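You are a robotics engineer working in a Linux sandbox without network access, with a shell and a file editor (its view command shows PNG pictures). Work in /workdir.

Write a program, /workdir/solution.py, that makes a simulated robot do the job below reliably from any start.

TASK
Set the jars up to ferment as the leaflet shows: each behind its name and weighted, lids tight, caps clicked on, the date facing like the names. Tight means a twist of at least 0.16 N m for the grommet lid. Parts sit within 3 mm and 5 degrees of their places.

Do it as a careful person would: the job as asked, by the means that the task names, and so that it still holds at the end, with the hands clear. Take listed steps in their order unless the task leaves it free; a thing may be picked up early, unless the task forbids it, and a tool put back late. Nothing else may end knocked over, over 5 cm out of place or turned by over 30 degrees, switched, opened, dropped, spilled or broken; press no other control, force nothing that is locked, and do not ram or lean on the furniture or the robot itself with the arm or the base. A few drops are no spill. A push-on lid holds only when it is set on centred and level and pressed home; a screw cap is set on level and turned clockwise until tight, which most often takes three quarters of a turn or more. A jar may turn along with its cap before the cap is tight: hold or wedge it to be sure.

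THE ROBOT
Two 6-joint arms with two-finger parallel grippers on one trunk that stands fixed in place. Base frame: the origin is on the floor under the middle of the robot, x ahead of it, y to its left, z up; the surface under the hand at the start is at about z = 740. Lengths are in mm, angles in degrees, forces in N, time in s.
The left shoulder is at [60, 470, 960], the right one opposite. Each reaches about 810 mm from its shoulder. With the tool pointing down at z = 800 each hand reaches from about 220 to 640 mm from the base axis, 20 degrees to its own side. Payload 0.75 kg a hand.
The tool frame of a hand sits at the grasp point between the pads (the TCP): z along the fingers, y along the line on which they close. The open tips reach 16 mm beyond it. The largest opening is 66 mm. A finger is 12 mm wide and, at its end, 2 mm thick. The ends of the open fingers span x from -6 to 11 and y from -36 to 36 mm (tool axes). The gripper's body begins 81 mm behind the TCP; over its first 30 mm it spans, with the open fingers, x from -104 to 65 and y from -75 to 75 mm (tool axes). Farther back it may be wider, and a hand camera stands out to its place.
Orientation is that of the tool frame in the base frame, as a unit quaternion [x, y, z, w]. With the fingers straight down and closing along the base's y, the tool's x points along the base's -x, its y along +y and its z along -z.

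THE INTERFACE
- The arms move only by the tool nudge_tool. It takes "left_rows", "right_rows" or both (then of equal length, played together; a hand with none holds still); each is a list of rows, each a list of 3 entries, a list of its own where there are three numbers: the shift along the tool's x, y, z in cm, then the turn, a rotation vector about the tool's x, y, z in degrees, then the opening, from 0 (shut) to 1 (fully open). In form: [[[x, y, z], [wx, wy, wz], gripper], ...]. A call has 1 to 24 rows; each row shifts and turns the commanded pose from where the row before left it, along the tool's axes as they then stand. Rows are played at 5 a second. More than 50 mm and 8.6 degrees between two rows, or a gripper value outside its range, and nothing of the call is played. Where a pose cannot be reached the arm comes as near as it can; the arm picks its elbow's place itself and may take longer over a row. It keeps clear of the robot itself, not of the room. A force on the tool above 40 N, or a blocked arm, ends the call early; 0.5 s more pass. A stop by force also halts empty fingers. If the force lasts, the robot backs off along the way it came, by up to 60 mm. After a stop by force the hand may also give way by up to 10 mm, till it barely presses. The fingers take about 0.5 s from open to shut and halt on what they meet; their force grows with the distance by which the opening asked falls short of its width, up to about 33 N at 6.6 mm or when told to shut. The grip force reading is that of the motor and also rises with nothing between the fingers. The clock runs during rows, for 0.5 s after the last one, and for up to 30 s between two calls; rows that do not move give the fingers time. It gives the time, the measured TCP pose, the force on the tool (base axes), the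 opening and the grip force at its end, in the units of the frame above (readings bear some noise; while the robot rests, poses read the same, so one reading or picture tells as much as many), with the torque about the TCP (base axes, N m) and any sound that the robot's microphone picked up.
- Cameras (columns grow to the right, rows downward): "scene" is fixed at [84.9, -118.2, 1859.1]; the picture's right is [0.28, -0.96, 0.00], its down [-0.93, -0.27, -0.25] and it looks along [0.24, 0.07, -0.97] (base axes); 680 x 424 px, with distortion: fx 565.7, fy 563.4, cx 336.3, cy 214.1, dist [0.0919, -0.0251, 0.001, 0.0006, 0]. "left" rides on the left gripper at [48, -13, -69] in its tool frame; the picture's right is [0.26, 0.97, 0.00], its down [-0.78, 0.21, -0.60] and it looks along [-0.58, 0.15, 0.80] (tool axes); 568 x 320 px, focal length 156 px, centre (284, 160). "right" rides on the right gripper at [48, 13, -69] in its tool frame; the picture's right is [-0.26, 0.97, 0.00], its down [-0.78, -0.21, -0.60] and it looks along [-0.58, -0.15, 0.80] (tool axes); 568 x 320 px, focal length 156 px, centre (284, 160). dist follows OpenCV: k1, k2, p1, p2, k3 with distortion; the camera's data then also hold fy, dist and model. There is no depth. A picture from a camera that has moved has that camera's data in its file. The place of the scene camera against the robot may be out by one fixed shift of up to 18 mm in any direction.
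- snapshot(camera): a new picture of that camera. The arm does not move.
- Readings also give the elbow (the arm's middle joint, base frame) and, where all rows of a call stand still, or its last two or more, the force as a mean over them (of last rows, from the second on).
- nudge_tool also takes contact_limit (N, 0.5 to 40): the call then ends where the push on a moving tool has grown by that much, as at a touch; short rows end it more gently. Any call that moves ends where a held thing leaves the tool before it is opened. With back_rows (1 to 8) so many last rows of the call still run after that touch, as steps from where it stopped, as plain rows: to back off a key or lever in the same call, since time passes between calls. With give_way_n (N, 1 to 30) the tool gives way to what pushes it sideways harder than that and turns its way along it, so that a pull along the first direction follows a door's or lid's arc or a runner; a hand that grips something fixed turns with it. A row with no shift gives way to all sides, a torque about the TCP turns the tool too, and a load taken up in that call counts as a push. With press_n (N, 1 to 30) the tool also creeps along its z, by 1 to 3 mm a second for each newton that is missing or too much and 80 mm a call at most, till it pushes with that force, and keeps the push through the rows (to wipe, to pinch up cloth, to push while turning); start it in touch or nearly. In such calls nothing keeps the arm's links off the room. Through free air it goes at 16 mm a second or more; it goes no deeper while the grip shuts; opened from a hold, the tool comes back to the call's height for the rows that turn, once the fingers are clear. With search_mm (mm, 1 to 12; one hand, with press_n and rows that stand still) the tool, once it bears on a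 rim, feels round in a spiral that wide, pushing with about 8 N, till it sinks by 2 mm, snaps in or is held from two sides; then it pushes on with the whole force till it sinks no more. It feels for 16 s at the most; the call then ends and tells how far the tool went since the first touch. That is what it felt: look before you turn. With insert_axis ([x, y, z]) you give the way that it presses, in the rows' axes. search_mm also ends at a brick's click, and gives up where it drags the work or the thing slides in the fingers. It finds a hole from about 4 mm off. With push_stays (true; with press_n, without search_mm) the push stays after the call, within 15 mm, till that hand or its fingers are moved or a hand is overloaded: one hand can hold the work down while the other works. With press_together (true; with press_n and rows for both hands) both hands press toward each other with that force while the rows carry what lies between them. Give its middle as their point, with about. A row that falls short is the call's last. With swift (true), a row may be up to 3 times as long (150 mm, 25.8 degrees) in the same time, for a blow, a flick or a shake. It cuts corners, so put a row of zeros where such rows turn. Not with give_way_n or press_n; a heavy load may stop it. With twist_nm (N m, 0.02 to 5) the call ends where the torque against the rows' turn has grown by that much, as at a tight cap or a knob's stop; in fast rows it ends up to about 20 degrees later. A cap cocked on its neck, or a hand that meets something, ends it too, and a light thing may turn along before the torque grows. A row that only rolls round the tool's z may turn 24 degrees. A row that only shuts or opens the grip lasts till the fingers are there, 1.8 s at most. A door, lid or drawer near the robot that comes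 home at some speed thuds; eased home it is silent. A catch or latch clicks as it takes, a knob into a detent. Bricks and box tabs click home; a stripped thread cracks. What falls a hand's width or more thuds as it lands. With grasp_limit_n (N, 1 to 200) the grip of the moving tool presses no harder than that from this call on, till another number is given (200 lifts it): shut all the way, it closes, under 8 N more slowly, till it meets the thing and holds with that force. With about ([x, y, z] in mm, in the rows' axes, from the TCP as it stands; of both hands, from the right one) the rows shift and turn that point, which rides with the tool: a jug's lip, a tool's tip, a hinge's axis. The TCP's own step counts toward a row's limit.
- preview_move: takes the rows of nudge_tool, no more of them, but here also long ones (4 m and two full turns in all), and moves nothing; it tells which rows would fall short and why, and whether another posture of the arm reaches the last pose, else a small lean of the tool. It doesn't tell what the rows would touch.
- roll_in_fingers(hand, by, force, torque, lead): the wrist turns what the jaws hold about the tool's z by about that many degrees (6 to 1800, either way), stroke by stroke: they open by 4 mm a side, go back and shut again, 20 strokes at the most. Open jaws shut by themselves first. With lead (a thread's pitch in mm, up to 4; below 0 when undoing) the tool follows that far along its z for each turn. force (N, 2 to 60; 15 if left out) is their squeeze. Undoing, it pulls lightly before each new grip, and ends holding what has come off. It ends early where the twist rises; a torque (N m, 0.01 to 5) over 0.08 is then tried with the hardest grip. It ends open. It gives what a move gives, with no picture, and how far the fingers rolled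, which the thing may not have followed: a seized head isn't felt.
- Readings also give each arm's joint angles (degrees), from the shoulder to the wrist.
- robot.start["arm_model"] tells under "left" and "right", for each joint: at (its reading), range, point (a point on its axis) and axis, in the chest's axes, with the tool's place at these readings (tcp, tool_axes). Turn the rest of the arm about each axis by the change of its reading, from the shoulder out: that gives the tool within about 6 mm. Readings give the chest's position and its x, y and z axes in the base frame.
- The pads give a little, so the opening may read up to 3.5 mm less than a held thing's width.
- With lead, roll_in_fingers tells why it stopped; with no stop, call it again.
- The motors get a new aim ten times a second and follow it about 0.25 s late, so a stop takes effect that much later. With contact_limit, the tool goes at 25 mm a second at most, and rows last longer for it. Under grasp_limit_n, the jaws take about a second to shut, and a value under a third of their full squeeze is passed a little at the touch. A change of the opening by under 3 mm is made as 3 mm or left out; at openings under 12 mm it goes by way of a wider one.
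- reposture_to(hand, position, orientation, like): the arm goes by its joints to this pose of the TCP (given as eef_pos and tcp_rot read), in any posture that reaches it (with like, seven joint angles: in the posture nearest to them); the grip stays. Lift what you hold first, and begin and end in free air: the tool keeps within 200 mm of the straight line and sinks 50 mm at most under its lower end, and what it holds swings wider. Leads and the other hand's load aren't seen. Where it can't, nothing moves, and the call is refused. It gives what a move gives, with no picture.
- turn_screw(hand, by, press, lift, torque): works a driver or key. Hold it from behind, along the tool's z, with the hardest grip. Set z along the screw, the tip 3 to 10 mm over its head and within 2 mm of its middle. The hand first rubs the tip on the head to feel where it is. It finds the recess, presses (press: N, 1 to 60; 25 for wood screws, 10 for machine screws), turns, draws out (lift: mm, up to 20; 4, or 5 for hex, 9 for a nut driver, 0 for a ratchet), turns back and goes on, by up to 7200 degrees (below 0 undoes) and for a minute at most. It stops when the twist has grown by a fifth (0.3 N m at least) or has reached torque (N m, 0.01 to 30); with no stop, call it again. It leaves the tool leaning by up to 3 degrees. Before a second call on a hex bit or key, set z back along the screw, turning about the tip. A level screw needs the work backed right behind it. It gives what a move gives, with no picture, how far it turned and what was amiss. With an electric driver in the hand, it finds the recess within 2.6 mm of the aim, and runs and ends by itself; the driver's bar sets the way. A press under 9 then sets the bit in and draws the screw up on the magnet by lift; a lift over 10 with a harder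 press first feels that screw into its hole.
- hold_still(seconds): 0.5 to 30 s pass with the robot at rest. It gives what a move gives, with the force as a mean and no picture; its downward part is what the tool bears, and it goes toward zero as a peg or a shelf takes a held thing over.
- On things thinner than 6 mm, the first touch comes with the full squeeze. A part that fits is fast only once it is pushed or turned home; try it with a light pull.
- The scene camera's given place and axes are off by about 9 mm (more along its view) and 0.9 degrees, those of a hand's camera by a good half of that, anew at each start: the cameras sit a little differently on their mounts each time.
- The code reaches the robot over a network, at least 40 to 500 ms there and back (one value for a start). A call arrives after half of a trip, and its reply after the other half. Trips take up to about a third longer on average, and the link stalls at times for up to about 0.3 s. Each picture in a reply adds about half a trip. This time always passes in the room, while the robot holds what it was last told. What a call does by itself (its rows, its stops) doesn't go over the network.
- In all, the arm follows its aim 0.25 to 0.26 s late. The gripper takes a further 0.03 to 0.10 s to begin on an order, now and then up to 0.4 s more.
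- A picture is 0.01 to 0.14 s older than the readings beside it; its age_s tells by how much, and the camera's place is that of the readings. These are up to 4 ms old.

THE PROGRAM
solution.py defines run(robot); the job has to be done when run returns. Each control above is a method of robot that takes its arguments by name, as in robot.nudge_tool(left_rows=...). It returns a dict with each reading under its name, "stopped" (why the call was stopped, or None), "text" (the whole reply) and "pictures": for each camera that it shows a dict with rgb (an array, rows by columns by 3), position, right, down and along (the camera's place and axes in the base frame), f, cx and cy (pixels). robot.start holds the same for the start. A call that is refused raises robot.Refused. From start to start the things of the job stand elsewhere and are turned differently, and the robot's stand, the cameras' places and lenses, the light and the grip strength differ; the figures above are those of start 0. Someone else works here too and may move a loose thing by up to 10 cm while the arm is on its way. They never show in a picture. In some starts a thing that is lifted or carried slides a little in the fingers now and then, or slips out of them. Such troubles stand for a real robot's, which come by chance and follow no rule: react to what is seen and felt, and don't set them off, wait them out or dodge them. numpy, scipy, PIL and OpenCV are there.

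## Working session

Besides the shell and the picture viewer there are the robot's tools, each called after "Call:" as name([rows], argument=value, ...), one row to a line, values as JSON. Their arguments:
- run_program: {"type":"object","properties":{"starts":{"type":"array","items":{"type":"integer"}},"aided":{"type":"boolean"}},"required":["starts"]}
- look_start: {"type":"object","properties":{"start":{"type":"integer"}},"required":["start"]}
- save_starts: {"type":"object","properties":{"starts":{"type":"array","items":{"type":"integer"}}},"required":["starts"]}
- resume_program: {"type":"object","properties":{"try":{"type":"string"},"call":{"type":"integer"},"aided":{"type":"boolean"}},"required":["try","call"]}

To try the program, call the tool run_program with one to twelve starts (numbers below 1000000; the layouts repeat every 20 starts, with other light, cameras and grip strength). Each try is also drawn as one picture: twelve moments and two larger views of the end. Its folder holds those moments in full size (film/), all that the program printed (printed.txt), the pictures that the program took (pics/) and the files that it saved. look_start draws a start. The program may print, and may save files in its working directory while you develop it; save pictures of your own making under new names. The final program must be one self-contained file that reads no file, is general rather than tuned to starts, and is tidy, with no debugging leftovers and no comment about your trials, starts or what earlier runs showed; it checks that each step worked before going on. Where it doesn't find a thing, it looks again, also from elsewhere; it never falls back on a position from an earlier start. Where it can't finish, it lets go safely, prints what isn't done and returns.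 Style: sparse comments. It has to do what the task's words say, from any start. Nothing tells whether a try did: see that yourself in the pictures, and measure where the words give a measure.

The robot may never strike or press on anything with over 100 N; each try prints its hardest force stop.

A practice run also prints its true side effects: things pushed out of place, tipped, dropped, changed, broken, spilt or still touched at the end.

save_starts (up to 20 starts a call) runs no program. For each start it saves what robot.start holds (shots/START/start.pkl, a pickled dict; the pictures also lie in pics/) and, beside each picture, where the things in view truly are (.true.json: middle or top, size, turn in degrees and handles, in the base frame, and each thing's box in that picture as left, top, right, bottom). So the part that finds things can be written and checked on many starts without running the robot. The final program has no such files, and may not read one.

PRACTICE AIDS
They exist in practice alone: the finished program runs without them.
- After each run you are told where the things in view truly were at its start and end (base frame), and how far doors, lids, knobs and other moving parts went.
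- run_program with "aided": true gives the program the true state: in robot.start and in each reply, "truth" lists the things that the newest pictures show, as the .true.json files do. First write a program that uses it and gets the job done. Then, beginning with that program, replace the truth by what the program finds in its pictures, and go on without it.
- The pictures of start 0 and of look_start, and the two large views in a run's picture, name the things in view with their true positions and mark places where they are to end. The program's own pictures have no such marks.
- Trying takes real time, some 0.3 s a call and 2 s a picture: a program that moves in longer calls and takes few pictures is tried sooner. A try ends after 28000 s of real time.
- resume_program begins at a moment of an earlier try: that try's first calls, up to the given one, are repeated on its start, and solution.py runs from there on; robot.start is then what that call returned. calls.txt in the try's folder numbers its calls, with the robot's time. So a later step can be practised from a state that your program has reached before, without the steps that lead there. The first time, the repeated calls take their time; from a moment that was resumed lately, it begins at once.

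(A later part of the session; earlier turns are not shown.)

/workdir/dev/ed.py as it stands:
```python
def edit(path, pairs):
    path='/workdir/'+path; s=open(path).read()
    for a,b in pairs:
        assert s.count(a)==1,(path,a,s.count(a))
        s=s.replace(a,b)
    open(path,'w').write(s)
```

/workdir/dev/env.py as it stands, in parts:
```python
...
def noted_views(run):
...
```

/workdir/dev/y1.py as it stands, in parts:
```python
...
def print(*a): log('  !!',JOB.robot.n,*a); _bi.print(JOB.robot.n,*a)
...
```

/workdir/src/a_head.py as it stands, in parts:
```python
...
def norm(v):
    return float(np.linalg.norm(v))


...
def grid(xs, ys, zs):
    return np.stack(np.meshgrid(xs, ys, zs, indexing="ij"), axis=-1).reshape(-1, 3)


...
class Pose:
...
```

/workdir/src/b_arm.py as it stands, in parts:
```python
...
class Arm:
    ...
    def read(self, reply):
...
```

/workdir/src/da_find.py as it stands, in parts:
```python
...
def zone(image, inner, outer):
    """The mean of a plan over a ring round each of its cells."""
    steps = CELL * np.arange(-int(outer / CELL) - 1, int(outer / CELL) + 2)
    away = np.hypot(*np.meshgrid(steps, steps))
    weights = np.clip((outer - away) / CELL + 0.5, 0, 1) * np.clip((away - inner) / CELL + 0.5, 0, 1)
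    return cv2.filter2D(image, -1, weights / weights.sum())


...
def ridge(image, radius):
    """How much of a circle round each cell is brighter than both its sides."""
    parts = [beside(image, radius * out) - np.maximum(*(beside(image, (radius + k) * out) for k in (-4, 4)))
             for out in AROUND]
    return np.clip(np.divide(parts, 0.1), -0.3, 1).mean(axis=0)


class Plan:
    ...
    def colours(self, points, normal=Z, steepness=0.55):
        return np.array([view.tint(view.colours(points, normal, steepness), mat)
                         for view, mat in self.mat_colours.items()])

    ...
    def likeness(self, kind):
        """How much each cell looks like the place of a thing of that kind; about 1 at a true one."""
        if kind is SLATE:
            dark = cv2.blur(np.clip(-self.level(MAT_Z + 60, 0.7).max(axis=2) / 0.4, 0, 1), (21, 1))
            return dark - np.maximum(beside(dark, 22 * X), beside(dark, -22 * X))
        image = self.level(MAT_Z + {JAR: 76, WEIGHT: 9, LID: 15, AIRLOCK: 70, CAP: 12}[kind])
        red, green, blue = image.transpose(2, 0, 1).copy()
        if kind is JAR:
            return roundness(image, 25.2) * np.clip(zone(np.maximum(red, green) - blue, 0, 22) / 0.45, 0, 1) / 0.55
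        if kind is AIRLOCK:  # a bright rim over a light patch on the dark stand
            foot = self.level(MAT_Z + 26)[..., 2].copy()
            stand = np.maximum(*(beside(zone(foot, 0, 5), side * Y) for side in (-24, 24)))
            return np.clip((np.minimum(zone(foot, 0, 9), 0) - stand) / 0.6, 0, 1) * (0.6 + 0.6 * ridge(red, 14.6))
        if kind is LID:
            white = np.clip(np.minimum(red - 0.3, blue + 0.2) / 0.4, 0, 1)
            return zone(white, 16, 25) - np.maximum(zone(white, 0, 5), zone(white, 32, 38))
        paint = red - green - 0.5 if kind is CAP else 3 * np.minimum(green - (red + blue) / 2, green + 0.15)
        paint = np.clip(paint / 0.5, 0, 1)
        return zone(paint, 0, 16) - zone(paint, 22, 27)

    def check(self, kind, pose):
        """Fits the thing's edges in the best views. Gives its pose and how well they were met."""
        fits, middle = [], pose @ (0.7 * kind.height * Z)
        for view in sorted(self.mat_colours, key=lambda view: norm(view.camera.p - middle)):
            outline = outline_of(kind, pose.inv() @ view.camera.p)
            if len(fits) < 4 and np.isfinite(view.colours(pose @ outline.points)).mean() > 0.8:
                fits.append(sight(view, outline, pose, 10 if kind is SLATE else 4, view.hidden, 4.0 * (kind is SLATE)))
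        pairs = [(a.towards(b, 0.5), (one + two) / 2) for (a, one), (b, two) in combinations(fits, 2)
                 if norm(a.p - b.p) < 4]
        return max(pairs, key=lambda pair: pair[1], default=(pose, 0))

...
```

```bash
cd /workdir && cat src/e_plan.py dev/m8.py dev/m7.py dev/replay.py dev/env.py dev/y1.py dev/rec.py dev/build.sh
```

```text
def clearance(points, blocks):
    return min(block.distance(points).min() for block in blocks)


def hand_points(opening):
    sections = np.array([[[-1.5, 0, 16.8], [5.3, 0, 16.8], [5.3, 2.2, 16.8], [-1.5, 2.2, 16.8]],
                         [[-18, 4.6, -30], [18, 4.6, -30], [18, 23, -30], [-18, 23, -30]],
                         [[-25, 7, -55], [33, 7, -55], [33, 39, -55], [-25, 39, -55]]])
    finger = np.vstack([np.linspace(a, b, 6).reshape(-1, 3) for a, b in zip(sections, sections[1:])]) + opening / 2 * Y
    body = grid([-38, 0, 38], np.linspace(-75, 75, 7), [-81])
    bracket = grid([-104, -82, -60], [-28, 0, 28], [-81])
    camera = grid([28, 48, 68], [-36, -12, 12, 36], [-62])
    return np.vstack([finger, finger * [1, -1, 1], body, bracket, camera])


def thing_points(kind):
    if kind is SLATE:
        return grid([0], [-25, 0, 25], [0, 35])
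    return np.vstack([np.zeros(3)] + [circle(kind.radius, z * Z, 12).points for z in (0, kind.height / 2)])


def grip_pose(kind, place, yaw, lean):
    axes = pointing(yaw, lean)
    return Pose(place + (kind.pads + 0.08 * lean) * Z - axes @ PAD, axes)


def stance(arm, kind, place, lean, blocks):
    """The cost and yaw of the best way for the hand to hold a thing at a place, if there is one."""
    outward = heading(place.p - arm.shoulder)
    yaws = [place.yaw] if kind is SLATE else outward + np.arange(-90, 91, 15)
    found, hand = [], hand_points(kind.gap)
    for yaw in sorted(yaws, key=lambda yaw: abs(yaw - outward)):
        tool = grip_pose(kind, place.p, yaw, lean)
        above = tool.shifted(kind.headroom * Z)
        if arm.reaches(tool, 2) and arm.reaches(above, 2):
            room, stretch = clearance(tool @ hand, blocks), max(50 - arm.joints_at(above)[ELBOW], 0)
            if room > 1.5:
                cramp = 2 * max(12 - room, 0) + 4 * max(5 - room, 0)
                found.append((abs(yaw - outward) / 12 + cramp + 0.4 * stretch, yaw))
            if room > 12:
                break
    return min(found, default=None)


@dataclass
class Leg:
    """One arm takes a thing to a place."""
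    cost: float
    arm: Arm
    lean: float
    take_yaw: float
    put_yaw: float
    place: Pose
    last: bool = False


def least_lean(arm, kind, places):
    """How far the hand has to lean outward to get there at all."""
    leans = np.radians(np.arange(0, 61, 5))
    away = np.linalg.norm((places - arm.shoulder - arm.errors[BASE])[..., :2], axis=-1, keepdims=True)
    up = places[..., 2:] + kind.pads + kind.headroom - arm.shoulder[2] + (HAND + PAD[2]) * np.cos(leans)
    return 5 * np.sum(np.hypot(away - (HAND + PAD[2]) * np.sin(leans), up) > 603, axis=-1)


def plan_leg(arm, kind, start, place, most, blocks, take_blocks):
    least = max(least_lean(arm, kind, start.p), least_lean(arm, kind, place.p))
    legs = []
    for lean in np.arange(least, min(most, least + 25) + 1, 5):
        put = stance(arm, kind, place, lean, blocks)
        take = put and stance(arm, kind, start, lean, take_blocks)
        if take:
            legs.append(Leg(0.6 * lean + take[0] + put[0], arm, lean, take[1], put[1], place))
            if take[0] + put[0] < 3:
                break
    return min(legs, key=lambda leg: leg.cost, default=None)


def relays(arms, thing, seat, blocks, seat_blocks, spots):
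    """Costs and first legs of routes by way of a free spot, where the thing is taken anew."""
    kind = thing.kind
    room = np.min([block.distance(spots + Z) for block in blocks], axis=0) - kind.radius
    spots, room = spots[room > 6], room[room > 6]
    way = np.linalg.norm(spots - thing.pose.p, axis=1)
    for first, second in product(arms, arms):
        leans = [np.maximum(least_lean(arm, kind, spots), least_lean(arm, kind, end.p))
                 for arm, end in ((first, thing.pose), (second, seat))]
        guess = leans[0] + 2 * leans[1] + np.maximum(22 - room, 0) + 0.02 * way
        tried, found = [], 0
        for k in np.argsort(guess):
            if found == 6 or len(tried) == 40:
                break
            if leans[0][k] > 35 or leans[1][k] > kind.lean or any(norm(spots[k] - spot.p) < 17 for spot in tried):
                continue
            tried.append(Pose(spots[k]))
            two = plan_leg(second, kind, tried[-1], seat, kind.lean, seat_blocks, blocks)
            one = two and plan_leg(first, kind, thing.pose, tried[-1], 35, blocks, blocks)
            if one:
                found += 1
                yield 18 + 0.5 * one.cost + two.cost + 0.2 * guess[k], one


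def plan_route(arms, thing, seat, blocks, seat_blocks, spots):
    """The next leg on a thing's way to its seat."""
    direct = [plan_leg(arm, thing.kind, thing.pose, seat, thing.kind.lean, seat_blocks, blocks) for arm in arms]
    routes = [(leg.cost, replace(leg, last=True)) for leg in direct if leg]
    if thing.kind.stands_alone and not any(cost < 18 for cost, _ in routes):
        routes += relays(arms, thing, seat, blocks, seat_blocks, spots)
    if not routes:
        raise Trouble(f"no arm can bring the {thing} to its place")
    return min(routes, key=lambda route: route[0])[1]


def plan_path(arm, goal, points, blocks, floor):
    """Joint values that take `points` of the tool up, and on over the blocks to `goal`; far ways over `floor`."""
    def raised(pose, z):
        return arm.within_reach(Pose(at_height(pose.p, max(z, pose.p[2])), pose.R))

    def room(path, floor=0):
        swept = np.array([arm.tool_at(q) @ points for q in path])
        return min(clearance(swept, blocks), swept[..., 2].min() - floor)

    start, best = arm.goal, None
    ends = min(room([arm.aim]), room([arm.joints_for(goal)]), 8)
    for z in np.arange(min(start.p[2], goal.p[2]), 1090, 15):
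        up, over = raised(start, z), raised(goal, z)
        across = arm.sweep(arm.joints_for(up), arm.joints_for(over))
        rise, rest = arm.line(start, up, 120), across + arm.line(over, goal, 120)
        score = min(room(across, floor if norm((goal.p - start.p)[:2]) > 70 else 0) - 14, room(rise + rest) - ends + 1)
        if best is None or score > best[0]:
            best = score, rise, rest
        if score >= 0:
            break
    if best[0] < -8:
        raise Trouble("there is no free way for the hand")
    return best[1:]
"""m8.py blur: margins of the finder on the cached surveys"""
import os,sys
os.environ['OMP_NUM_THREADS']=os.environ['OPENBLAS_NUM_THREADS']='1'
exec(open('/workdir/dev/env.py').read())
import pickle
from multiprocessing import Pool
cv2.setNumThreads(1)
OFF={0:(0,0),3:(0,0),11:(0,0),1:(50,-150),2:(50,-150),6:(50,-150),12:(50,-150),4:(100,-100),5:(0,-50),9:(100,-200),13:(100,0),15:(100,-150),16:(0,-150),19:(0,-150)}
start=pickle.load(open('/workdir/shots/1035/start.pkl','rb'))
def sv(n,sigma=0,gain=1):
    V,E,c=pickle.load(open(f'/workdir/dev/sv/{n}.pkl','rb'))
    arms={n:Arm(Fake(start),n) for n in E}
    for k in arms: arms[k].errors=E[k]
    rng=np.random.default_rng(0)
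    f=lambda im: np.clip(gain*(blur(im,sigma)+rng.normal(0,1.5,im.shape) if sigma else im),0,255)
    return [View(arms[k],dict(rgb=f(rgb),f=l[0],cx=l[1]+.5,cy=l[2]+.5),q,op) for k,q,op,rgb,l in V[:22]],caddy_pose(c)
def airlocks(n):
    V,caddy=sv(n,float(sys.argv[1])); plan=Plan(V,caddy); mat=plan.mat()
    T=caddy@np.array([[155,y,758-790] for y in (-220,-290,-360)]); true,false=[],[0]
    for like,p in plan.peaks(AIRLOCK,8,mat,[Block(caddy@Pose(8*X),52,150,0,790)]):
        pose,met=plan.check(AIRLOCK,Pose(p,caddy.R)); d=np.linalg.norm(T-p,axis=1).min()
        if d<10: true.append(f'{like:.2f}/{met:.2f}/{d:.0f}/{np.linalg.norm(T-pose.p,axis=1).min():.1f}')
        else: false.append(f'{like:.2f}/{met:.2f}')
    return f'{n} {" ".join(true)} | {" ".join(false[1:4])}'
if __name__=='__main__':
    N=sorted(int(f[:-4]) for f in os.listdir('/workdir/dev/sv'))
    with Pool(2) as p:
        for s in p.imap(airlocks,N[::int(sys.argv[2])]): print(s)
"""caches surveys of many runs in dev/sv/"""
import os,sys
os.environ['OMP_NUM_THREADS']=os.environ['OPENBLAS_NUM_THREADS']='1'
exec(open('/workdir/dev/replay.py').read().split("if __name__")[0])
from multiprocessing import Pool
cv2.setNumThreads(1)
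os.makedirs('/workdir/dev/sv',exist_ok=True)
def one(run):
    out=f'/workdir/dev/sv/{run.split("start")[1]}.pkl'
    if os.path.exists(out): return
    try:
        if os.path.exists(f'/workdir/runs/{run}/log.pkl'):
            V,c,_=survey_of(run); 
        else:
            job=replay_survey(run); V,c=job.views,job.caddy
    except Exception as e: print(run,repr(e)[:80]); return
    pickle.dump(([(v.arm.name,v.q,v.opening,v.rgb.astype(np.uint8),v.lens) for v in V],{v.arm.name:v.arm.errors for v in V},np.r_[c.p[:2],c.yaw]),open(out,'wb'))
runs={}
for d in sorted(glob.glob('/workdir/runs/0*_start*')):
    r=d.split('/')[-1]
    if r[:3] in sys.argv[1:]: runs[r.split('start')[1]]=r
with Pool(os.cpu_count()) as p: p.map(one,list(runs.values()),1)
"""Replays the survey of a run from its saved pictures"""
exec(open('/workdir/dev/env.py').read())
import json,pickle
def replay_survey(run,stock=None):
    n=int(run.split('start')[1]); 
    p=f'/workdir/shots/{n}/start.pkl'
    start=pickle.load(open(p if os.path.exists(p) else '/workdir/shots/1035/start.pkl','rb'))
    fs=sorted(glob.glob(f'/workdir/runs/{run}/pics/*.png'),key=lambda f:int(f.split('/')[-1].split('_')[0]))[3:]
    class R(Fake):
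        def snapshot(s,camera):
            f=fs.pop(0); assert camera in f,f
            j=json.load(open(f.replace('.png','.json'))); j['rgb']=cv2.imread(f)[...,::-1]; return {'pictures':{camera:j}}
    class J(Job):
        def take_stock(s,views):
            s.views=list(views); ok=super().take_stock(views)
            print(len(views),{k.name:len(s.loose(k)) for k in COUNTS}); return ok
    def play(self,commands): self.command=commands[-1]; self.q=self.aim.copy()
    Arm.play=play
    job=J(R(start))
    try: job.survey()
    except Trouble as t: print(t)
    return job
if __name__=='__main__':
    job=replay_survey(sys.argv[1])
    for t in job.things: print(t,t.pose.p)
    pickle.dump(([(v.arm.name,v.q,v.opening,v.rgb.astype(np.uint8),v.lens) for v in job.views],{a.name:a.errors for a in job.arms},np.r_[job.caddy.p[:2],job.caddy.yaw]),open(f'/workdir/dev/_sv_{sys.argv[1]}.pkl','wb'))
import glob, sys, os
sys.path.insert(0,'/workdir/dev')
from lib import load
exec(''.join(open(f).read() for f in sorted(glob.glob('/workdir/src/[a-y]*_*.py'))))
np.set_printoptions(precision=2,suppress=True,linewidth=200)
class Fake:
    def __init__(s,start): s.start=start
def noted_views(run):
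    L=load(run); start=L[0][2]; out=[]; n=0
    for name,kw,r in L[1:]:
        if name=='note':
            if kw=='view':
                arm=Arm(Fake(start),r['arm']); arm.errors=r['errors']
                v=View(arm,pic,r['q'],r['opening']); v.note=r; v.n=n; v.truth=truth; out.append(v)
            continue
        if name=='refused': continue
        n+=1
        if name=='snapshot': pic=r['pictures'][kw['camera']]; truth=r.get('truth')
    return start,out
def big(v,centre,half,s,gamma=0.8):
    u=v.project(np.array(centre,float)).round().astype(int); x0,y0=u[0]-half,u[1]-half
    im=np.pad(v.rgb,((400,400),(400,400),(0,0)))[y0+400:y0+400+2*half,x0+400:x0+400+2*half]
    im=cv2.resize((255*(im/255)**gamma).astype(np.uint8)[...,::-1],None,fx=s,fy=s,interpolation=cv2.INTER_CUBIC)
    def dots(P,col=(0,255,255)):
        for p in (v.project(P)-[x0,y0]+.5)*s-.5: cv2.circle(im,tuple(np.int32(p.round())),1,col,-1)
    return im,dots
def tile(ims,n,out='/workdir/view/t.png'):
    H=max(i.shape[0] for i in ims); W=max(i.shape[1] for i in ims)
    ims=[np.pad(i,((0,H-i.shape[0]),(0,W-i.shape[1]),(0,0))) for i in ims]
    while len(ims)%n: ims.append(np.zeros_like(ims[0]))
    cv2.imwrite(out,np.vstack([np.hstack(ims[k:k+n]) for k in range(0,len(ims),n)]))
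def survey_of(run):
    L=load(run); start=L[0][2]; S=[r for n,t,r in L if n=='note' and t=='survey'][0]
    arms={n:Arm(Fake(start),n) for n in ('left','right')}
    for n in arms: arms[n].errors=S['errors'][n]
    V=[View(arms[name],dict(rgb=rgb,f=lens[0],cx=lens[1]+.5,cy=lens[2]+.5),q,op) for name,q,op,rgb,lens in S['views']]
    return V,caddy_pose(S['caddy']),S['things']
KINDS={k.name:k for k in COUNTS}
def job_at(run,n):
    L=load(run); S=[r for m,t,r in L if m=='note' and t=='state' and r['n']==n][-1]
    self=Job(Fake(L[0][2])); B=lambda b:Block(Pose(*b[:2]),*b[2:]); self.caddy=Pose(*S['caddy']); self.fixtures=[B(b) for b in S['fixtures']]; self.mat=B(S['mat'])
    self.things=[Thing(KINDS[k],Pose(p,R),h,l) for k,p,R,h,l in S['things']]; self.stacks=[[self.things[k] for k in s] for s in S['stacks']]
    for a,d in zip(self.arms,S['arms']): a.__dict__.update(d)
    return self


import time as _time, traceback as _tb, builtins as _bi
def wrap(d): return (d+180)%360-180
KINDS={k.name:k for k in COUNTS}
_log=open('log.txt','w')
def log(*a): _bi.print(*a,file=_log,flush=True)
def print(*a): log('  !!',JOB.robot.n,*a); _bi.print(JOB.robot.n,*a)
def foot(t): return JOB.G@(np.array(t['centre'])-KINDS[t['name'].split()[-1]].height/2*Z)
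def tname(t): return t.kind.name+('' if t.place is None else str(t.place))
class Dev(Job):
    def __init__(self,robot):
        super().__init__(robot); self.robot=robot; self.twists=[]; self.G=None; self.seen={}; self.hues=[]
    def truth(self,kind,near):
        T=[t for t in self.robot.last.get('truth') or [] if t['name'].endswith(kind.name)]
        return min(T,key=lambda t:norm(foot(t)-near),default=None) if self.G else None
    def vs(self,thing,p):
        t=self.truth(thing.kind,p)
        return f"e-t {p-foot(t)} tilt {t.get('tilt')}" if t else ''
    def note(self,view,tag,thing,prior,hold=None):
        self.robot.note('view',name=tag,kind=thing.kind.name,label=thing.place,c=prior.p,R=prior.R,arm=view.arm.name,errors=view.arm.errors.copy(),q=view.q,opening=view.opening,hold=hold and (hold.p,hold.R),load=self.load and (self.load.thing.kind.name,self.load.hold.p,self.load.hold.R))
    def view_from(self,arm,pose):
        v=super().view_from(arm,pose)
        for t in self.robot.last.get('truth') or []: self.seen[tuple(t['centre'])]=t
        self.robot.note('view',name='over',kind='',arm=arm.name,errors=arm.errors.copy(),q=v.q,opening=v.opening)
        return v
    def take_stock(self,views):
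        ok=super().take_stock(views); self.board=self.caddy; T=list(self.seen.values())
        A=np.array([t['centre'] for t in T if t['name']=='airlock']); self.true_caddy=None
        if len(A):
            self.true_caddy=np.round((A.mean(0)[:2]-[155,-290])/50)*50; self.G=self.board@Pose(np.array([*self.true_caddy,CADDY_Z])).inv()
        log('caddy',self.caddy.p,round(self.caddy.yaw,1),'true',self.true_caddy,'mat',self.mat.half_x,self.mat.half_y,self.arms[0].errors,self.arms[1].errors)
        if self.G: log('found',' '.join(f"{t.kind.name}:{min(norm(foot(u)-t.pose.p) for u in T if u['name'].endswith(t.kind.name)):.1f}" for t in self.things),[round(t.hue,2) for t in self.loose(JAR)])
        self.robot.note('survey',views=[(v.arm.name,v.q,v.opening,v.rgb.astype(np.uint8),v.lens) for v in views],errors={a.name:a.errors for a in self.arms},caddy=np.r_[self.caddy.p[:2],self.caddy.yaw],
            things=[(t['name'].split()[-1],foot(t),t['name'].split()[-2] if 'jar' in t['name'] else '') for t in T if t['name'].split()[-1] in KINDS])
        return ok
    def read_names(self):
        try: super().read_names()
        finally: log('names',np.array(HUES[-3:]),[(t.place,t.pose.p) for t in self.loose(JAR)])
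    def read_date(self):
        try: super().read_date()
        finally: log('date',self.slate_turn[0,0],DATE[-1:])
        if 'FLIP' in globals(): self.slate_turn=turn(180*Z)
    def seek(self,thing):
        old=thing.pose.p; log(f'  SEEK {self.robot.n}',tname(thing),old)
        try: super().seek(thing)
        finally: log('  ->',thing.pose.p,self.vs(thing,thing.pose.p))
    def locate(self,view,thing,reach,hidden=None):
        prior=thing.pose; ok=super().locate(view,thing,reach,hidden); self.note(view,'locate',thing,prior)
        log(f'   {self.robot.n} locate {tname(thing)} {MET:.2f} moved',(thing.pose.p-prior.p)[:2],self.vs(thing,thing.pose.p)); return ok
    def locate_caddy(self,view,place,hidden):
        ok=super().locate_caddy(view,place,hidden); log(f'   {self.robot.n} caddy {MET:.2f}',(self.caddy.p-self.board.p)[:2],round(self.caddy.yaw-self.board.yaw,1)); return ok
    def grasp(self,yaw,lean):
        log(f'  {self.robot.n} grasp {tname(self.thing)} {self.arm.name} lean {lean} at',self.thing.pose.p,'to',self.leg.place.p,'trim',self.arm.trim)
        load=super().grasp(yaw,lean); log('   hold',load.hold.p,'open',self.arm.opening); return load
    def insert(self,place,axes):
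        super().insert(place,axes); log(f'   {self.robot.n} seated',self.load.pose.p-self.thing.pose.p,'F',self.arm.force,self.vs(self.thing,self.load.pose.p))
    def screw(self):
        self.twists=[]
        try: super().screw()
        finally: log('   twists',' '.join(f'{d:.0f}/{a:.0f}:{t:.2f}/{z:.0f}' for d,a,t,z in self.twists))
    def release(self):
        log('   let go at',self.load.pose.p-self.thing.pose.p,'F',self.arm.force); super().release()
    def fit_in(self,kind,place):
        log(f'== {self.robot.n} {kind.name} {place}'); self.save(); super().fit_in(kind,place)
    def save(self):
        B=lambda b:(b.pose.p,b.pose.R,b.half_x,b.half_y,b.radius,b.top)
        self.robot.note('state',n=self.robot.n,true_caddy=self.true_caddy,caddy=(self.caddy.p,self.caddy.R),board=(self.board.p,self.board.R),fixtures=[B(b) for b in self.fixtures],mat=B(self.mat),
            things=[(t.kind.name,t.pose.p,t.pose.R,t.hue,t.place) for t in self.things],stacks=[[self.things.index(t) for t in s] for s in self.stacks],arms=[{k:v for k,v in a.__dict__.items() if k not in('robot','reply')} for a in self.arms])
    def restore(self):
        S=_pk.loads(STATE); B=lambda b:Block(Pose(*b[:2]),*b[2:]); self.caddy=Pose(*S['caddy']); self.board=Pose(*S['board']); self.fixtures=[B(b) for b in S['fixtures']]; self.mat=B(S['mat'])
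        self.things=[Thing(KINDS[k],Pose(p,R),h,l) for k,p,R,h,l in S['things']]; self.stacks=[[self.things[k] for k in s] for s in S['stacks']]
        for a,d in zip(self.arms,S['arms']): a.__dict__.update(d)
        self.true_caddy=S['true_caddy']; self.robot.n=S['n']; del STEPS[:sum(map(len,self.stacks))]; self.left_to_do=lambda:''
        if self.true_caddy is not None: self.G=self.board@Pose(np.array([*self.true_caddy,CADDY_Z])).inv()
        self.survey=lambda:None; self.slate_turn=np.eye(3)
_sight,_peck,_steer=Load.sight,Load.peck,Load.steer
def sight_(self,view):
    old=self.hold; r=_sight(self,view); d=old.inv()@self.hold; JOB.note(view,'held',self.thing,view.tool@old,old)
    log(f'   {JOB.robot.n} held {r} shift',d.p,'turn',turn_of(d.R),JOB.vs(self.thing,self.pose@[0,0,self.thing.kind.height/2]-self.thing.kind.height/2*Z),'est',round(self.pose.tilt,1)); return r
def peck_(self,rim):
    r=_peck(self,rim); out=unit(at_height(rim.p-self.arm.shoulder,0)); e=self.pose.p-rim.p; log('    peck',r,np.array([e@out,e@np.cross(Z,out),e[2]]),'F',self.arm.force[2],'push',self.arm.push[2],'aim',AIM[-1][:2],round(self.overshoot,1)); return r
AIM=[]; _best=Load.best_aim
def best_(self):
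    AIM.append(_best(self)); return AIM[-1]
Load.best_aim=best_
def steer_(self,seat,force):
    _steer(self,seat,force); log('    press',force,self.pose.p-seat.p,self.arm.force,self.arm.snapped)
Load.sight,Load.peck,Load.steer=sight_,peck_,steer_
MET=0; HUES=[]; _sight2,_hue,_move=sight,Plan.hue,Load.move
def sight(*a,**k):
    global MET
    r=_sight2(*a,**k); MET=r[1]; return r
def hue_(self,*a,**k):
    HUES.append(_hue(self,*a,**k)); return HUES[-1]
DATE=[]; _colours=View.colours
def colours_(self,points,*a,**k):
    r=_colours(self,points,*a,**k)
    if points.shape==SLATE_FACE.shape: DATE.append((np.isfinite(r[:,1]).mean().round(2),(np.nanpercentile(r[:,1],95)-np.nanmedian(r[:,1])).round(2)))
    return r
View.colours=colours_
def move_(self,*poses,**k):
    _move(self,*poses,**k)
    if 'rest' in k: JOB.twists.append((-self.arm.push[2],wrap(heading(poses[-1].p-self.arm.shoulder)-poses[-1].yaw)+160,self.arm.torque[2],self.pose.p[2]-TIGHT_Z))
Plan.hue,Load.move=hue_,move_
def run(robot):
    global JOB
    np.set_printoptions(precision=1,suppress=True,linewidth=200); t0=_time.time()
    JOB=job=Dev(Recorder(robot))
    if 'STATE' in globals(): job.restore()
    if 'LAST' in globals(): del STEPS[LAST:]
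    try: job.work(); log('DONE')
    except Exception as e: log(_tb.format_exc()[-900:]); print('FAILED',repr(e)[:150])
    job.leave()
    log('real',round(_time.time()-t0),'calls',job.robot.n)

import pickle as _pk, os as _os
class Recorder:
    def __init__(self, robot):
        self._r = robot; self.start = robot.start; self.Refused = robot.Refused
        self._f = open('log.pkl', 'wb'); self.n = 0; self.last = robot.start
        self._put(('start', {}, robot.start))
    def _put(self, x):
        _pk.dump(x, self._f); self._f.flush()
    def note(self, tag, **kw):
        self._put(('note', tag, kw))
    def __getattr__(self, name):
        fn = getattr(self._r, name)
        def call(**kw):
            try:
                r = fn(**kw)
            except self.Refused as e:
                self._put(('refused', (name, kw), str(e))); raise
            self.n += 1; self.last = r
            self._put((name, kw, r)); return r
        return call
#!/bin/sh
# build.sh [dev files]: concatenates the sources into solution.py
cd /workdir && python - src/[a-y]*_*.py "$@" <<'PY'
import sys,ast
text="\n\n\n".join(open(f).read().strip("\n") for f in sys.argv[1:])+"\n"
ast.parse(text); open('solution.py','w').write(text)
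PY
```

```bash
cd /workdir && python - <<'E'
exec(open('/workdir/dev/ed.py').read())
edit('/workdir/src/da_find.py',[("return np.clip((np.minimum(zone(foot, 0, 9), 0) - stand) / 0.6, 0, 1) * (0.6 + 0.6 * ridge(red, 14.6))","return np.clip((zone(foot, 0, 9) - stand) / 0.6, 0, 1) * (0.5 + 0.7 * ridge(red, 14.6))"),
("if norm(a.p - b.p) < 4]","if norm(a.p - b.p) < 6]")])
E
time python dev/m8.py 0 1
```

```text
33 0.98/0.87/1/0.9 0.93/0.85/1/0.9 0.71/0.89/1/1.2 | 0.48/0.23 0.45/0.00 0.35/0.30
41 0.91/0.66/1/1.0 0.85/0.73/2/0.6 0.82/0.68/1/0.9 | 0.49/0.27 0.42/0.15 0.40/0.00
44 1.00/0.92/1/0.8 1.00/0.87/1/1.2 0.99/0.91/1/0.9 | 0.60/0.28 0.38/0.34 0.32/0.25
49 1.00/0.90/1/0.4 1.00/0.87/1/0.3 0.92/0.88/1/0.3 | 0.40/0.29 0.33/0.38
51 1.00/0.86/1/0.6 0.93/0.88/1/0.4 0.90/0.92/1/0.4 | 0.46/0.00 0.32/0.19
54 0.92/0.76/1/1.1 0.91/0.69/1/1.0 0.64/0.75/1/0.6 | 0.53/0.20 0.48/0.00 0.47/0.28
55 1.00/0.89/1/0.7 1.00/0.90/1/0.9 1.00/0.89/1/0.5 | 0.51/0.22
60 1.00/0.90/1/1.0 1.00/0.88/1/1.0 0.84/0.87/4/0.6 | 0.58/0.28 0.48/0.00
68 0.98/0.85/1/1.4 0.96/0.88/1/0.9 0.86/0.92/1/0.8 | 0.60/0.00 0.53/0.00 0.42/0.24
76 0.90/0.78/1/0.3 0.88/0.64/3/0.9 0.76/0.67/1/0.7 | 0.56/0.24 0.55/0.14 0.43/0.15
93 1.00/0.88/1/1.1 1.00/0.88/1/1.7 0.63/0.90/3/1.5 | 0.51/0.00 0.48/0.13 0.34/0.00
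100 0.93/0.74/1/1.0 0.87/0.75/1/1.0 | 0.55/0.29 0.44/0.62 0.40/0.00
104 0.99/0.64/1/1.4 0.94/0.68/1/2.0 0.88/0.74/1/0.6 | 0.55/0.00 0.35/0.21 0.33/0.00
105 1.00/0.93/1/1.2 1.00/0.88/1/1.7 0.98/0.90/1/1.2 | 0.49/0.00
109 0.89/0.67/1/1.9 0.87/0.73/1/0.8 0.86/0.69/1/0.9 | 0.38/0.22 0.35/0.00 0.31/0.25
113 0.93/0.81/1/1.2 0.91/0.82/1/1.2 0.73/0.83/4/1.4 | 0.53/0.15 0.44/0.00 0.33/0.00
115 1.00/0.90/1/0.6 1.00/0.87/1/1.3 1.00/0.90/1/0.4 | 0.48/0.00 0.35/0.26
119 1.00/0.88/3/1.7 1.00/0.90/1/0.5 0.96/0.92/1/1.5 | 0.55/0.00 0.49/0.25 0.48/0.20
122 1.00/0.93/3/1.4 1.00/0.89/4/0.4 1.00/0.91/3/1.4 | 0.51/0.00 0.40/0.27
128 0.79/0.64/2/1.0 0.79/0.58/1/0.5 0.78/0.81/1/1.3 | 0.56/0.00 0.53/0.20 0.43/0.26
133 0.97/0.86/1/0.9 0.92/0.84/1/1.8 0.55/0.83/3/1.6 | 0.55/0.00 0.45/0.19
138 1.00/0.94/5/4.9 0.97/0.89/5/4.7 0.69/0.84/1/1.8 | 0.67/0.32 0.57/0.00 0.43/0.00
1000 0.90/0.88/1/1.7 0.88/0.90/1/1.3 0.64/0.87/4/1.9 | 0.57/0.00 0.37/0.28
1001 0.91/0.71/1/1.1 0.90/0.69/3/1.2 0.79/0.70/4/0.9 | 0.48/0.00 0.41/0.00 0.38/0.00
1002 0.98/0.84/2/0.8 0.96/0.87/1/1.0 0.86/0.78/1/1.0 | 0.48/0.00 0.36/0.00
1003 0.75/0.88/1/2.9 0.70/0.88/3/3.1 0.58/0.81/7/4.6 | 0.61/0.38 0.51/0.15 0.43/0.12
1004 1.00/0.85/1/1.1 1.00/0.89/2/1.0 0.97/0.88/1/1.0 | 0.47/0.00 0.38/0.24 0.32/0.31
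1005 1.00/0.90/1/1.2 0.97/0.88/2/2.5 0.82/0.90/1/2.2 | 0.49/0.00
1006 1.00/0.89/2/2.6 1.00/0.84/1/1.6 1.00/0.83/1/2.1 | 0.53/0.00 0.44/0.16
1007 1.00/0.76/1/1.1 0.98/0.74/1/1.6 0.93/0.85/1/0.7 | 0.55/0.27 0.51/0.26 0.46/0.00
1009 0.92/0.80/3/3.0 0.89/0.74/1/0.9 0.84/0.73/1/1.4 | 0.39/0.13 0.32/0.26
1010 0.98/0.85/1/1.4 0.96/0.80/3/2.9 0.93/0.82/1/2.7 | 0.55/0.00 0.47/0.00 0.35/0.00
1011 0.81/0.70/4/3.9 0.78/0.78/1/2.4 0.73/0.65/1/4.5 | 0.40/0.17
1012 1.00/0.88/2/0.5 1.00/0.87/1/1.5 0.98/0.90/1/1.1 | 0.50/0.00 0.34/0.00
1013 0.89/0.86/1/2.0 0.84/0.85/1/1.5 0.54/0.86/3/1.0 | 0.61/0.00 0.50/0.00 0.35/0.32
1014 0.85/0.83/1/1.2 0.73/0.74/2/0.5 0.72/0.81/2/2.0 | 0.56/0.00 0.50/0.20 0.47/0.20
1016 0.86/0.86/1/0.8 0.84/0.80/2/3.2 0.77/0.83/2/3.3 | 0.55/0.24 0.51/0.00 0.46/0.00
1017 0.86/0.62/4/0.8 0.82/0.68/1/0.4 0.77/0.62/4/1.5 | 0.56/0.25 0.54/0.00 0.42/0.28
1018 1.00/0.82/5/3.6 1.00/0.92/4/0.8 0.85/0.87/3/3.5 | 0.64/0.00 0.57/0.24 0.38/0.30
1019 0.91/0.82/1/1.0 0.89/0.68/1/2.8 0.79/0.73/3/2.6 | 0.57/0.28 0.56/0.00 0.44/0.00
1024 1.00/0.85/2/1.1 0.96/0.82/1/0.5 0.92/0.76/1/1.0 | 0.58/0.00 0.34/0.21 0.33/0.00
1029 0.89/0.86/1/1.6 0.75/0.79/1/0.2 0.65/0.83/1/0.8 | 0.40/0.18 0.32/0.00
1035 0.73/0.00/1/1.0 0.67/0.54/1/2.8 0.64/0.58/2/2.2 | 0.44/0.22 0.32/0.00Traceback (most recent call last):
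  File "<stdin>", line 2, in <module>
  File "<string>", line 2, in edit
FileNotFoundError: [Errno 2] No such file or directory: '/workdir//workdir/src/da_find.py'

real	0m39.202s
user	1m6.151s
sys	0m7.757s
```

```bash
cd /workdir && python - <<'E'
exec(open('/workdir/dev/ed.py').read())
edit('src/da_find.py',[("return np.clip((np.minimum(zone(foot, 0, 9), 0) - stand) / 0.6, 0, 1) * (0.6 + 0.6 * ridge(red, 14.6))","return np.clip((zone(foot, 0, 9) - stand) / 0.6, 0, 1) * (0.5 + 0.7 * ridge(red, 14.6))"),
("if norm(a.p - b.p) < 4]","if norm(a.p - b.p) < 6]")])
E
cat > dev/m8b.py <<'E'
"""compact margins"""
import re,sys
T=[];F=[]
for l in sys.stdin:
    n,rest=l.split(' ',1); a,b=rest.split('|')
    t=[list(map(float,x.split('/'))) for x in a.split()]; f=[list(map(float,x.split('/'))) for x in b.split()]
    if len(t)<3 or min(x[1] for x in t)<0.6 or min(x[0] for x in t)<0.55 or any(x[1]>0.38 or x[0]>0.58 for x in f): print(l.strip())
E
python dev/m8.py 0 1 | python dev/m8b.py; echo; python dev/m8.py 0.8 1 | python dev/m8b.py
```

```text
100 1.00/0.74/1/1.0 0.91/0.75/1/1.0 0.51/0.70/1/1.2 | 0.44/0.35 0.44/0.28 0.37/0.34
113 0.90/0.81/1/1.2 0.87/0.82/1/1.2 0.72/0.85/1/1.4 | 0.50/0.41 0.45/0.23 0.44/0.15
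128 0.91/0.81/1/1.3 0.78/0.58/1/0.5 0.76/0.63/2/1.0 | 0.46/0.00 0.42/0.20 0.38/0.24
1003 0.89/0.88/1/2.9 0.80/0.88/3/3.1 0.64/0.89/7/5.8 | 0.56/0.41 0.43/0.25 0.40/0.26
1018 1.00/0.92/4/0.8 1.00/0.82/5/3.6 0.89/0.87/5/4.0 | 0.61/0.30 0.47/0.26 0.47/0.34
1035 0.70/0.60/2/2.5 0.68/0.58/1/0.2 0.63/0.54/1/2.8 | 0.42/0.22 0.37/0.17 0.37/0.18

41 0.83/0.63/3/1.5 0.78/0.56/1/1.1 0.68/0.56/1/1.1 | 0.48/0.22 0.38/0.25 0.38/0.25
54 0.91/0.67/1/1.3 0.76/0.53/1/1.4 0.57/0.58/1/2.9 | 0.41/0.20 0.40/0.14 0.38/0.28
76 0.83/0.63/1/0.1 0.66/0.52/3/1.1 0.55/0.53/1/2.2 | 0.44/0.12 0.44/0.24 0.35/0.27
93 0.87/0.67/1/2.0 0.85/0.70/1/0.7 0.48/0.69/5/0.6 | 0.50/0.20 0.44/0.24 0.41/0.12
100 0.80/0.61/1/1.2 0.78/0.61/1/1.6 0.42/0.52/3/3.8 | 0.45/0.37 0.42/0.25 0.33/0.14
104 0.78/0.64/1/0.2 0.75/0.54/1/2.6 0.66/0.57/1/2.1 | 0.44/0.20 0.43/0.00 0.38/0.26
109 0.80/0.66/1/2.5 0.77/0.56/1/1.2 0.71/0.58/1/1.0 | 0.43/0.15 0.40/0.33 0.35/0.22
113 0.78/0.68/1/1.3 0.69/0.57/2/1.7 0.50/0.64/4/0.8 | 0.49/0.30 0.42/0.15 0.41/0.20
128 0.77/0.61/1/1.2 0.60/0.54/1/0.7 0.51/0.56/2/1.1 | 0.46/0.24 0.41/0.20 0.37/0.21
133 0.80/0.69/1/1.1 0.71/0.58/1/2.1 0.43/0.61/5/3.2 | 0.47/0.22 0.44/0.25 0.40/0.18
138 0.78/0.72/7/4.5 0.71/0.76/5/4.7 0.62/0.75/3/1.9 | 0.60/0.15 0.46/0.23 0.38/0.19
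1001 0.68/0.61/4/1.4 0.67/0.59/1/0.9 0.66/0.55/3/0.9 | 0.40/0.19 0.38/0.00 0.35/0.30
1007 0.99/0.72/1/0.4 0.71/0.60/1/1.6 0.69/0.59/1/1.6 | 0.46/0.30 0.41/0.24 0.39/0.18
1009 0.83/0.64/1/2.0 0.67/0.57/1/4.6 0.66/0.56/3/4.6 | 0.39/0.00 0.34/0.20 0.32/0.21
1011 0.77/0.66/1/2.7 0.65/0.53/1/3.6 0.59/0.56/4/3.9 | 0.42/0.24 0.37/0.24 0.36/0.26
1013 0.72/0.68/1/1.5 0.71/0.67/1/2.3 0.44/0.74/5/1.2 | 0.52/0.18 0.47/0.31 0.43/0.18
1014 0.85/0.70/1/1.0 0.68/0.59/2/2.4 0.60/0.57/1/3.2 | 0.45/0.00 0.42/0.29 0.41/0.15
1016 0.89/0.76/1/0.5 0.73/0.58/2/3.6 0.64/0.62/4/3.5 | 0.45/0.26 0.40/0.00 0.38/0.18
1017 0.78/0.63/1/0.9 0.61/0.57/4/1.6 0.53/0.50/5/3.0 | 0.52/0.21 0.46/0.27 0.43/0.26
1018 0.91/0.79/4/1.0 0.82/0.65/5/3.3 0.69/0.68/5/3.9 | 0.61/0.17 0.46/0.21 0.45/0.25
1019 0.78/0.71/1/0.8 0.62/0.57/3/2.9 0.59/0.55/1/4.4 | 0.47/0.36 0.46/0.24 0.46/0.28
1035 0.63/0.59/2/2.8 0.53/0.53/1/2.2 0.51/0.49/1/2.9 | 0.38/0.20 0.36/0.15 0.34/0.18
```

```bash
cd /workdir && cat > dev/n1.py <<'E'
import os,sys
os.environ['OMP_NUM_THREADS']=os.environ['OPENBLAS_NUM_THREADS']='1'
exec(open('/workdir/dev/env.py').read())
TOP=grid(range(-10,11,2),range(-10,11,2),[12])
for d in sorted(glob.glob('/workdir/runs/0*_start*')):
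    run=d.split('/')[-1]
    if run[:3] not in sys.argv[1:] or not os.path.exists(d+'/log.pkl'): continue
    try: _,V=noted_views(run)
    except Exception as e: print(run,repr(e)[:50]); continue
    cap,bare=[],[]
    for v in V:
        n=v.note
        if n['name']!='locate': continue
        if n['kind']=='cap': p=Pose(n['c']); out=cap
        elif n['kind']=='airlock' and n['c'][2]>850 and not n['load']: p=Pose(n['c']+60*Z); out=bare
        else: continue
        c=v.colours(p@TOP,Z,0.2); out.append(np.nanmedian(c[:,0]-c[:,1]))
    if cap: print(run,'cap',np.round([min(cap),np.median(cap)],2),'bare',np.round(sorted(bare)[-3:],2))
E
ls runs | cut -c1-3 | uniq -c | tail -14; python dev/n1.py 027 028 029 030 031 032 2>&1 | tail -40
```

```text
      4 021
     10 024
      1 025
      8 026
     10 027
      1 028
      8 029
      2 030
      6 031
      1 032
     12 033
     12 034
      1 035
      1 037
027_start33 cap [0.66 0.82] bare [-0.02  0.    0.11]
027_start41 cap [0.65 0.73] bare [-0.06 -0.04 -0.04]
027_start44 cap [0.65 0.75] bare [-0.02 -0.01  0.  ]
027_start49 cap [0.65 0.7 ] bare [-0.1  -0.09 -0.09]
027_start51 cap [0.79 0.85] bare [-0.05 -0.02 -0.02]
027_start54 cap [0.71 0.78] bare [-0.04 -0.03 -0.02]
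027_start55 cap [0.73 0.78] bare [-0.01 -0.01 -0.  ]
027_start60 cap [0.7  0.81] bare [-0.07 -0.02 -0.01]
027_start68 cap [0.53 0.66] bare [-0.19 -0.19 -0.17]
027_start76 cap [0.41 0.53] bare [-0.25 -0.24 -0.23]
029_start100 cap [0.7  0.82] bare [-0.06 -0.03 -0.01]
029_start104 cap [0.68 0.78] bare [-0.08 -0.07 -0.05]
029_start105 cap [0.76 0.82] bare [-0.05 -0.03 -0.02]
029_start109 cap [0.66 0.74] bare [-0.05 -0.04 -0.04]
029_start113 cap [0.67 0.7 ] bare [-0.05 -0.02  0.03]
029_start115 cap [0.7  0.77] bare [-0.03 -0.02 -0.01]
029_start93 cap [0.64 0.69] bare [-0.08 -0.05  0.03]
031_start109 cap [0.67 0.74] bare [-0.05 -0.05 -0.04]
031_start119 cap [0.69 0.74] bare [-0.05 -0.05 -0.04]
031_start122 cap [0.72 0.79] bare [-0.05 -0.04 -0.04]
031_start128 cap [0.69 0.77] bare [-0.06 -0.04 -0.03]
031_start133 cap [0.58 0.7 ] bare [-0.12 -0.11 -0.08]
031_start138 cap [0.71 0.81] bare [-0.03 -0.02 -0.  ]
```

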